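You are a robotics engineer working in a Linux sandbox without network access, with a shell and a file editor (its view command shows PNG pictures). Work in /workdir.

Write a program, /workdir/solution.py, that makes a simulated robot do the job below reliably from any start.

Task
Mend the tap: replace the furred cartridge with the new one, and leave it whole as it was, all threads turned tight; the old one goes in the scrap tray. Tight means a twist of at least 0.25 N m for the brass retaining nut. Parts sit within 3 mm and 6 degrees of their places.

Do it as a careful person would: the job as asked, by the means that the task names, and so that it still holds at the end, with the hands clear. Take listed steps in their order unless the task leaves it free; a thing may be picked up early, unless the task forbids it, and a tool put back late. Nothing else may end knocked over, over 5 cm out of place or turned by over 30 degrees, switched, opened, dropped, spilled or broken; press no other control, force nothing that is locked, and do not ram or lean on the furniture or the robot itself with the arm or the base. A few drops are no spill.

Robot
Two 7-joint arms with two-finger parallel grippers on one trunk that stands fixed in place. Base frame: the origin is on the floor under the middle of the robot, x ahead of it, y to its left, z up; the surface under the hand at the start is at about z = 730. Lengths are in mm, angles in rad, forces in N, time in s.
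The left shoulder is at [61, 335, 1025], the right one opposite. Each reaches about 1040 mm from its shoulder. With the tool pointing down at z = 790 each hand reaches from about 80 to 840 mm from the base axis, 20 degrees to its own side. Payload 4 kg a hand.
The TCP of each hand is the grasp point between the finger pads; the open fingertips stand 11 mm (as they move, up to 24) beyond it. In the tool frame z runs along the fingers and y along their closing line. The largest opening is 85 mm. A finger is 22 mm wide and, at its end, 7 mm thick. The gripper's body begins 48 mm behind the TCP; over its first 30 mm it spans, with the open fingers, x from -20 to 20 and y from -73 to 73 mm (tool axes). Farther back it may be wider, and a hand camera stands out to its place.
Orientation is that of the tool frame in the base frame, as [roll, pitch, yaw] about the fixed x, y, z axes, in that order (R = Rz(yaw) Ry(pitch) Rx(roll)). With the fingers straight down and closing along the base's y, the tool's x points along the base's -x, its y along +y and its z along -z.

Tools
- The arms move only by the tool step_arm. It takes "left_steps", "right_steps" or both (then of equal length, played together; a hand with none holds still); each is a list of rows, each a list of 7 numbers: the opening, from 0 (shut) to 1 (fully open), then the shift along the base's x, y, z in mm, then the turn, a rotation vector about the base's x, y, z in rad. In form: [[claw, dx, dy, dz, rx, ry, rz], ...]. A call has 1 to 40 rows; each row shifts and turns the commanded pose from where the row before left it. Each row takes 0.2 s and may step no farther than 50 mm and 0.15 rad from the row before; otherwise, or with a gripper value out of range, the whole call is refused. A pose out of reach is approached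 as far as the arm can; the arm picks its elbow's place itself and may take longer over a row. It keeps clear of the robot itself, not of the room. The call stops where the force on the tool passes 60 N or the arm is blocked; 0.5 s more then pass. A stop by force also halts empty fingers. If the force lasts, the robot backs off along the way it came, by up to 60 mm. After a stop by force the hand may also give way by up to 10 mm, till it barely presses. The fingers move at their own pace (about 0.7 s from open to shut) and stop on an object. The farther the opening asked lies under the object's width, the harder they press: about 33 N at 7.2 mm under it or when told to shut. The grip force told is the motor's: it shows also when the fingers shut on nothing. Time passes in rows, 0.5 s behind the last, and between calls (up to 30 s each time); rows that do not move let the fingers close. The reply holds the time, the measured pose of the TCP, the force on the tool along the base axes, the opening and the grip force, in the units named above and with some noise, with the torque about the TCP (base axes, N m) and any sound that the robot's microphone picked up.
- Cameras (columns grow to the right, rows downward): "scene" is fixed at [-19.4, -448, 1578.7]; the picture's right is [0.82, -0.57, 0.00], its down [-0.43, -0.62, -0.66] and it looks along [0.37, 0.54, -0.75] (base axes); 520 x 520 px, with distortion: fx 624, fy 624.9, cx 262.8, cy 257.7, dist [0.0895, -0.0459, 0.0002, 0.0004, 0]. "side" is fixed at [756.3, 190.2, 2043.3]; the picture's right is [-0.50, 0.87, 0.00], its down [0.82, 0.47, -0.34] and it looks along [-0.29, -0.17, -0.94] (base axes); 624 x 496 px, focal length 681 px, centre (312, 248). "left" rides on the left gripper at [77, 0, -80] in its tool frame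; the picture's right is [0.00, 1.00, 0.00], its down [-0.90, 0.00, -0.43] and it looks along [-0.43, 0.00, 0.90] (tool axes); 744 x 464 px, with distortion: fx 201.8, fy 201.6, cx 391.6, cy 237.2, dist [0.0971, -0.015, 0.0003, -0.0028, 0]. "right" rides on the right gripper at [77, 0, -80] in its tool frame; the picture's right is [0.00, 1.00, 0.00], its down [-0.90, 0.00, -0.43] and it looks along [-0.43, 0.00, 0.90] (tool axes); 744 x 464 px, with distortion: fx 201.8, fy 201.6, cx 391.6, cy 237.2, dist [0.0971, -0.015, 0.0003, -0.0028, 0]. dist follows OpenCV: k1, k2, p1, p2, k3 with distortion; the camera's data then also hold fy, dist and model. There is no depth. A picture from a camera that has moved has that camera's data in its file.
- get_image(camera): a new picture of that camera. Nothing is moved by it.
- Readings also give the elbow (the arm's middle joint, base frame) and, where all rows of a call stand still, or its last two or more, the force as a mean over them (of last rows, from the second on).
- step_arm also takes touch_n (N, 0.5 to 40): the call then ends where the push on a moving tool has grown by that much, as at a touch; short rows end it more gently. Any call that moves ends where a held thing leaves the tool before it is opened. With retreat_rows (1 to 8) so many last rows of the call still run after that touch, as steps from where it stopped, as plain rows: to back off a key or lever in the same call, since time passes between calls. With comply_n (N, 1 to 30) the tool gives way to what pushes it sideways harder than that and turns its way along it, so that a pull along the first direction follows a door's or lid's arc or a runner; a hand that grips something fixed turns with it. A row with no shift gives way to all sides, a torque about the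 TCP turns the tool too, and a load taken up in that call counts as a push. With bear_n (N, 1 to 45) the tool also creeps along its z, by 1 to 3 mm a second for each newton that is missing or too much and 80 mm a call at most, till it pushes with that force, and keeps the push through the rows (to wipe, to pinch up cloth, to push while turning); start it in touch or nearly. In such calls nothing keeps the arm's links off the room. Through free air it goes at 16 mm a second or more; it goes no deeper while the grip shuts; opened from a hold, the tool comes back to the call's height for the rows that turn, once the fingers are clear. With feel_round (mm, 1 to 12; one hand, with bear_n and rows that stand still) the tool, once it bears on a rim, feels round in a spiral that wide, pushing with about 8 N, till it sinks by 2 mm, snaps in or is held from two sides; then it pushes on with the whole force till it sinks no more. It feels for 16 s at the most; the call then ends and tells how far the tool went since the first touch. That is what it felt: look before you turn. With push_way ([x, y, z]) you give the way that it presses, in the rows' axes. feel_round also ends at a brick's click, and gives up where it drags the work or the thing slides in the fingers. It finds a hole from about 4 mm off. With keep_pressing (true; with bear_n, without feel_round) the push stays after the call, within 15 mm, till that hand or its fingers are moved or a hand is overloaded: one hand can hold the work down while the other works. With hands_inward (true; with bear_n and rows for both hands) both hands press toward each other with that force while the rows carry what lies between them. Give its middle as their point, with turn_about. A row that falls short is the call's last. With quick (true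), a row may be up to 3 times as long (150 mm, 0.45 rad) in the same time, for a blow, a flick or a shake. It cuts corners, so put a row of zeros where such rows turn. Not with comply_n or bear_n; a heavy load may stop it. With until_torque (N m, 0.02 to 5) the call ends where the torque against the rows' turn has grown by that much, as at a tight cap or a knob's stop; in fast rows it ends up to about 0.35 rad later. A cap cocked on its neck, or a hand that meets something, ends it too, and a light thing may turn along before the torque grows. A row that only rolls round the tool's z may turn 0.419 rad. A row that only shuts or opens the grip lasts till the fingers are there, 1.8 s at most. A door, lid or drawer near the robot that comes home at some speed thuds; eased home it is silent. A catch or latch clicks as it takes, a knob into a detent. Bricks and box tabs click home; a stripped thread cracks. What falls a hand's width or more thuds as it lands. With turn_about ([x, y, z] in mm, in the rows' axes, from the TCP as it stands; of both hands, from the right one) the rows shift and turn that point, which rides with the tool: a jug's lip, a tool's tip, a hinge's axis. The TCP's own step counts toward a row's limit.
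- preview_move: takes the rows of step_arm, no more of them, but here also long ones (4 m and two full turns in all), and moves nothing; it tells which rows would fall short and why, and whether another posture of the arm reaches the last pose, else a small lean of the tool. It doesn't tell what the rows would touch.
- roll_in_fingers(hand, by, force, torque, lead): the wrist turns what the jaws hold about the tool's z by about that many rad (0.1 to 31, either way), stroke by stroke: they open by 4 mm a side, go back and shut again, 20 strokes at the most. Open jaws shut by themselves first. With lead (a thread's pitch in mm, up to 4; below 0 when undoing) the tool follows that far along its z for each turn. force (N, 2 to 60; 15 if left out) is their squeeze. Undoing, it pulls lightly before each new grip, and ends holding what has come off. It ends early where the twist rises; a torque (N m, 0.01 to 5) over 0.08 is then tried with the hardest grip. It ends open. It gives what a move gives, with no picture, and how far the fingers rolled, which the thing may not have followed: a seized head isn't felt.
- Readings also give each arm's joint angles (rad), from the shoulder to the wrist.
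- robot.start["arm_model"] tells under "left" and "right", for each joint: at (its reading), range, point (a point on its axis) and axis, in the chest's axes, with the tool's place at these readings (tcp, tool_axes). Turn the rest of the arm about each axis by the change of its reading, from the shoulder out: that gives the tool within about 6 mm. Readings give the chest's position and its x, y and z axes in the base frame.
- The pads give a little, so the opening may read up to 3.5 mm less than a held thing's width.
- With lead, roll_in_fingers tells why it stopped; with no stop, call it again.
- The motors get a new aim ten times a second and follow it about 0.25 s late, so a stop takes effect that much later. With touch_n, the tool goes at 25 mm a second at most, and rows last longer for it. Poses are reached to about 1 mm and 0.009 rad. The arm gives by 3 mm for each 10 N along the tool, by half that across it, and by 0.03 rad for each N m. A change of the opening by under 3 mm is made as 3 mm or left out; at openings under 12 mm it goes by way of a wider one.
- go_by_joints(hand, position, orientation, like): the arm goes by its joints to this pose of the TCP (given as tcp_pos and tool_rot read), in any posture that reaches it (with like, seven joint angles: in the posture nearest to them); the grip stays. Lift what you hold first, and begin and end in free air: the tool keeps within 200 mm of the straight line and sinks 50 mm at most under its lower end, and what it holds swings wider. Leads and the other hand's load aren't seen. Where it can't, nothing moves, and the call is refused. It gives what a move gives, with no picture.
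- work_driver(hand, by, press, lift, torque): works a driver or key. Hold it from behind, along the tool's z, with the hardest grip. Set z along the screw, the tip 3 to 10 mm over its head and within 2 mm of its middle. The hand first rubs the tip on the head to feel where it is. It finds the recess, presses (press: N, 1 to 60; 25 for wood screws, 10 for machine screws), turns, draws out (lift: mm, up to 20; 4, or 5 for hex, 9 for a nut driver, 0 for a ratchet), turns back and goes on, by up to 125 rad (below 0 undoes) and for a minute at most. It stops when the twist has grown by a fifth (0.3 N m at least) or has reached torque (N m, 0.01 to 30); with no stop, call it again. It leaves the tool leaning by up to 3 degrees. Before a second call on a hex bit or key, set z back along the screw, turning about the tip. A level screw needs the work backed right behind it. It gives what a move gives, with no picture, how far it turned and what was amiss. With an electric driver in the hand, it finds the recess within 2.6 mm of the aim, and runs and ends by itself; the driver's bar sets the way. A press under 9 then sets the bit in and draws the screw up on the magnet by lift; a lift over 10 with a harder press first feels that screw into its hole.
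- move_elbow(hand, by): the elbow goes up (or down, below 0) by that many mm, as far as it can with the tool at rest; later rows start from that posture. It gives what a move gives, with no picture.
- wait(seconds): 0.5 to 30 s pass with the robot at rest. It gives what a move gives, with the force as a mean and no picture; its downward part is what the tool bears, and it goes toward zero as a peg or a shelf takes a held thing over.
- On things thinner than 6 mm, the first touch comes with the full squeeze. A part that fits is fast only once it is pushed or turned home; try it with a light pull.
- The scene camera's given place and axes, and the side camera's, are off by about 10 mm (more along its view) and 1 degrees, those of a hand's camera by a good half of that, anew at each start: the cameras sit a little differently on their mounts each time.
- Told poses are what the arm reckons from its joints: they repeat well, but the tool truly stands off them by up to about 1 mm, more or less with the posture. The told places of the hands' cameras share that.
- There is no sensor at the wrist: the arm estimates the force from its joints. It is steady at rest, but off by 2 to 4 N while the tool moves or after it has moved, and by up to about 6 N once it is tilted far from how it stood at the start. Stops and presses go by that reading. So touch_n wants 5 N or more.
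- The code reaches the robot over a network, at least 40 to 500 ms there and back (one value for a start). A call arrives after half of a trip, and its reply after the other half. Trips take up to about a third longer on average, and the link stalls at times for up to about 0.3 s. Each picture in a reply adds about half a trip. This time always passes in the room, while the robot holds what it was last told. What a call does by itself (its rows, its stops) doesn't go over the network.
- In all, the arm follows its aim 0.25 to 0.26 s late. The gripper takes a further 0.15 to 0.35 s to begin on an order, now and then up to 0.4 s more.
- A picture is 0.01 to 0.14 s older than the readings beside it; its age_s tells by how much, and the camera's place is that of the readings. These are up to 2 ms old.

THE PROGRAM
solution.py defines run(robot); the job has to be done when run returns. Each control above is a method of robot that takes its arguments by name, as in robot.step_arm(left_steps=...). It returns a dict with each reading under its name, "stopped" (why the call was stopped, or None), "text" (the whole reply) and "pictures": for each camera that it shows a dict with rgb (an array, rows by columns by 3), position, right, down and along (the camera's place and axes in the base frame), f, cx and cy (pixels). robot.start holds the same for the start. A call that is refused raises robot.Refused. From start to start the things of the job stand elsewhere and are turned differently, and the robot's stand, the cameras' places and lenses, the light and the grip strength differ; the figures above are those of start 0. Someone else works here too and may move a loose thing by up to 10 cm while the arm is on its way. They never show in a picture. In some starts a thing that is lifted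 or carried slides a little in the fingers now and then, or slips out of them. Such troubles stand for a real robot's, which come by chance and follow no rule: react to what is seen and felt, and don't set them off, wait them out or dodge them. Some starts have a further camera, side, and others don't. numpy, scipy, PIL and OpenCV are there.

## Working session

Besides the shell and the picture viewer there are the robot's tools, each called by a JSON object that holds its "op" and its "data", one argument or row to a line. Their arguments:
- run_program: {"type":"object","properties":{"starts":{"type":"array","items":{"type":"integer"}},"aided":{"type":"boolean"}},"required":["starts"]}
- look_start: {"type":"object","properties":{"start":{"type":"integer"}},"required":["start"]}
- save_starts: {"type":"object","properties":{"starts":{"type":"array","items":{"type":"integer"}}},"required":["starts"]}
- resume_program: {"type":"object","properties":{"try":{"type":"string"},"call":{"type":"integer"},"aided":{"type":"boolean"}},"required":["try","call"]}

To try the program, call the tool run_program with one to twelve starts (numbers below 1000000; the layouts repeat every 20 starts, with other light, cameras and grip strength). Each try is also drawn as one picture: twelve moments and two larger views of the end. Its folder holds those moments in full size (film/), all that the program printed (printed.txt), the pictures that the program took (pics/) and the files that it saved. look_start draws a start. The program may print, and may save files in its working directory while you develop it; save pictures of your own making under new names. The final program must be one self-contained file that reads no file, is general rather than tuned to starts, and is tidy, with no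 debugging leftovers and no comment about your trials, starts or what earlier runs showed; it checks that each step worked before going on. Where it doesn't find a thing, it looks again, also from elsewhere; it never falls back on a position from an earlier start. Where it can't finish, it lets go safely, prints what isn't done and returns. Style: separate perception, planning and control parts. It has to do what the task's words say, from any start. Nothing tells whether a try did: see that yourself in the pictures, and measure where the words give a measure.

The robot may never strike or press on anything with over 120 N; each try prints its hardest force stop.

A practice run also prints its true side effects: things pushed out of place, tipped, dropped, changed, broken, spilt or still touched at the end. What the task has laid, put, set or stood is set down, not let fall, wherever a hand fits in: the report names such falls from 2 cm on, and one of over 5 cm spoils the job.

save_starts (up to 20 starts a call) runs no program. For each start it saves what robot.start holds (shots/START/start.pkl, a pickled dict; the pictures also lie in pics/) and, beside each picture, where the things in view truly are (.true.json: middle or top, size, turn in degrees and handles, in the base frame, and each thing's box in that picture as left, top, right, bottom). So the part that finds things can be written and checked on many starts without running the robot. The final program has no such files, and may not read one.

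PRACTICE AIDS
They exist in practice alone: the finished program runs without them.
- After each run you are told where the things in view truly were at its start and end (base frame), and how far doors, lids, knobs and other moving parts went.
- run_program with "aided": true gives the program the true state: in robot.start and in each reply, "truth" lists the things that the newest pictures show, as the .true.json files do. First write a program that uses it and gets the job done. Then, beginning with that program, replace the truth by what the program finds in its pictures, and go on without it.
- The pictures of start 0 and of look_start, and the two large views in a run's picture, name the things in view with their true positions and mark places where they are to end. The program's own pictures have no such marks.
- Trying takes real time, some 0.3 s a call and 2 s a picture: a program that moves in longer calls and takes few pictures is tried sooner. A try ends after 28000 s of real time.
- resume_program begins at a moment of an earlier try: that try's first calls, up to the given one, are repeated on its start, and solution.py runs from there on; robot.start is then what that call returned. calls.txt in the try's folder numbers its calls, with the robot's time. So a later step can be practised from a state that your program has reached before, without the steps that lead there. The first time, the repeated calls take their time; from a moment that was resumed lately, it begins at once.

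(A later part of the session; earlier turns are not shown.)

View /workdir/m064.png

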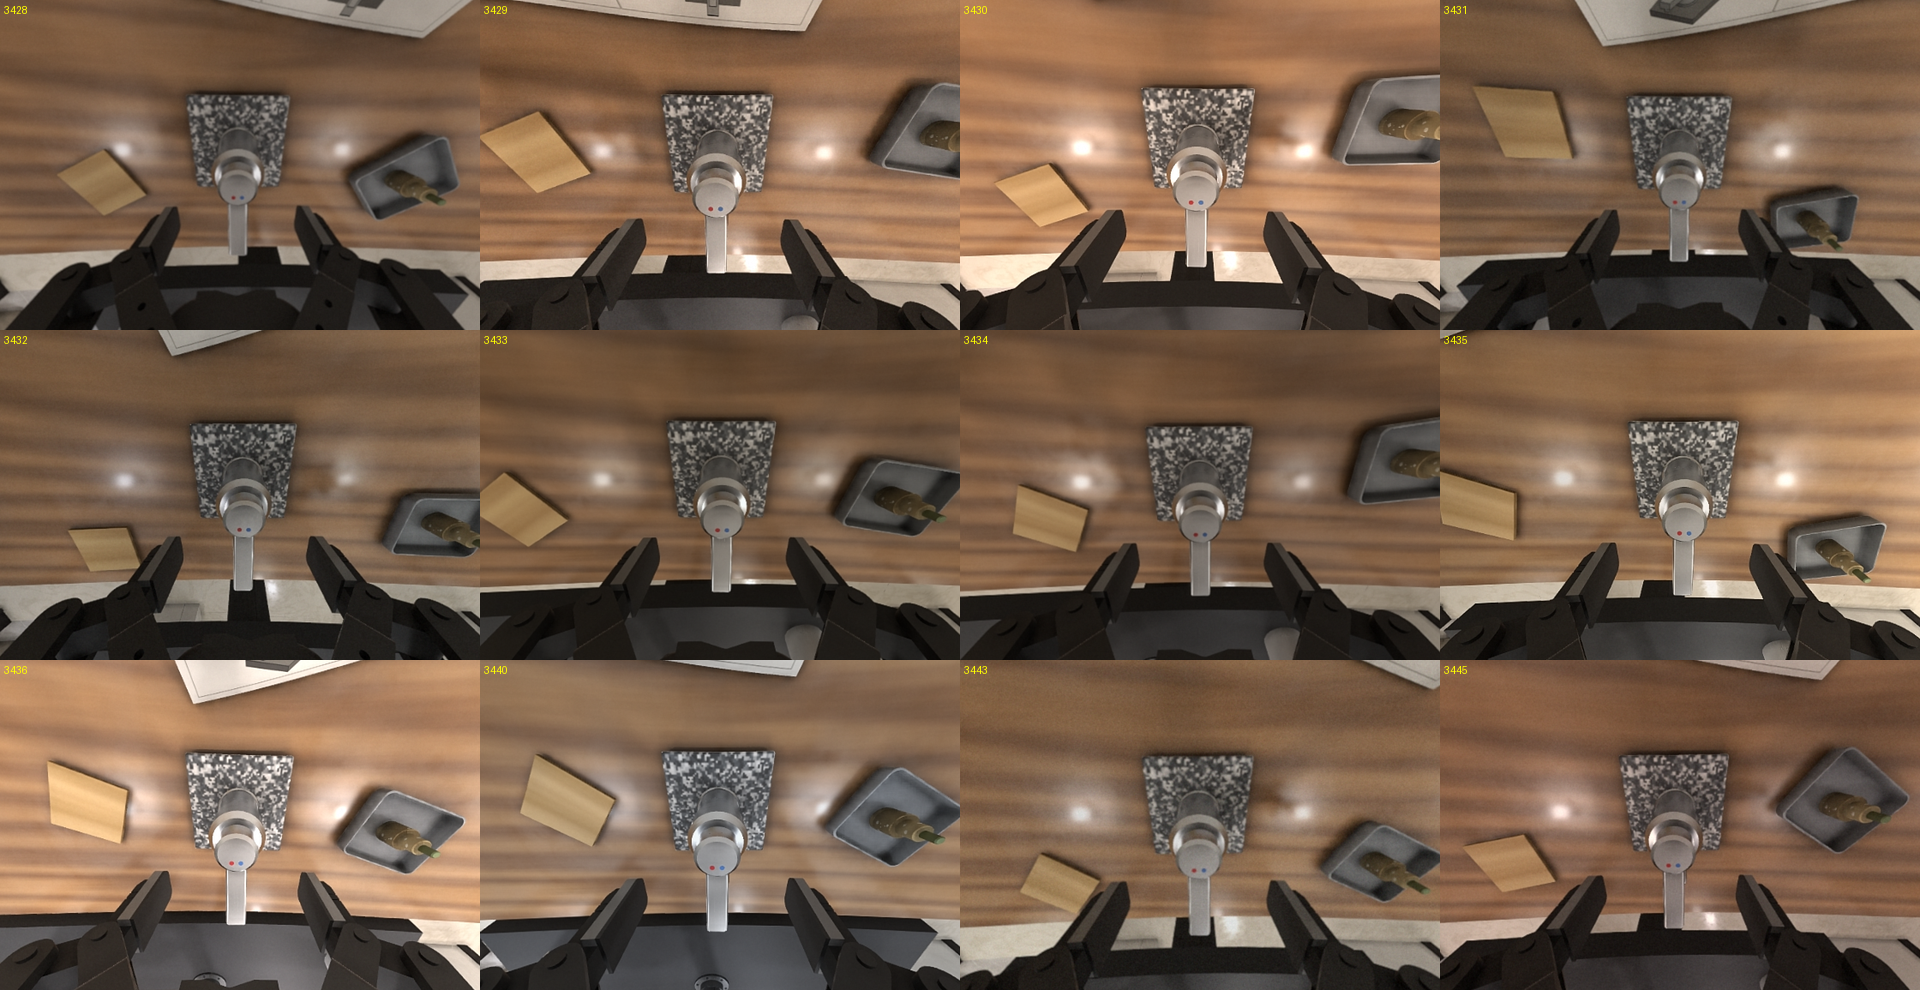

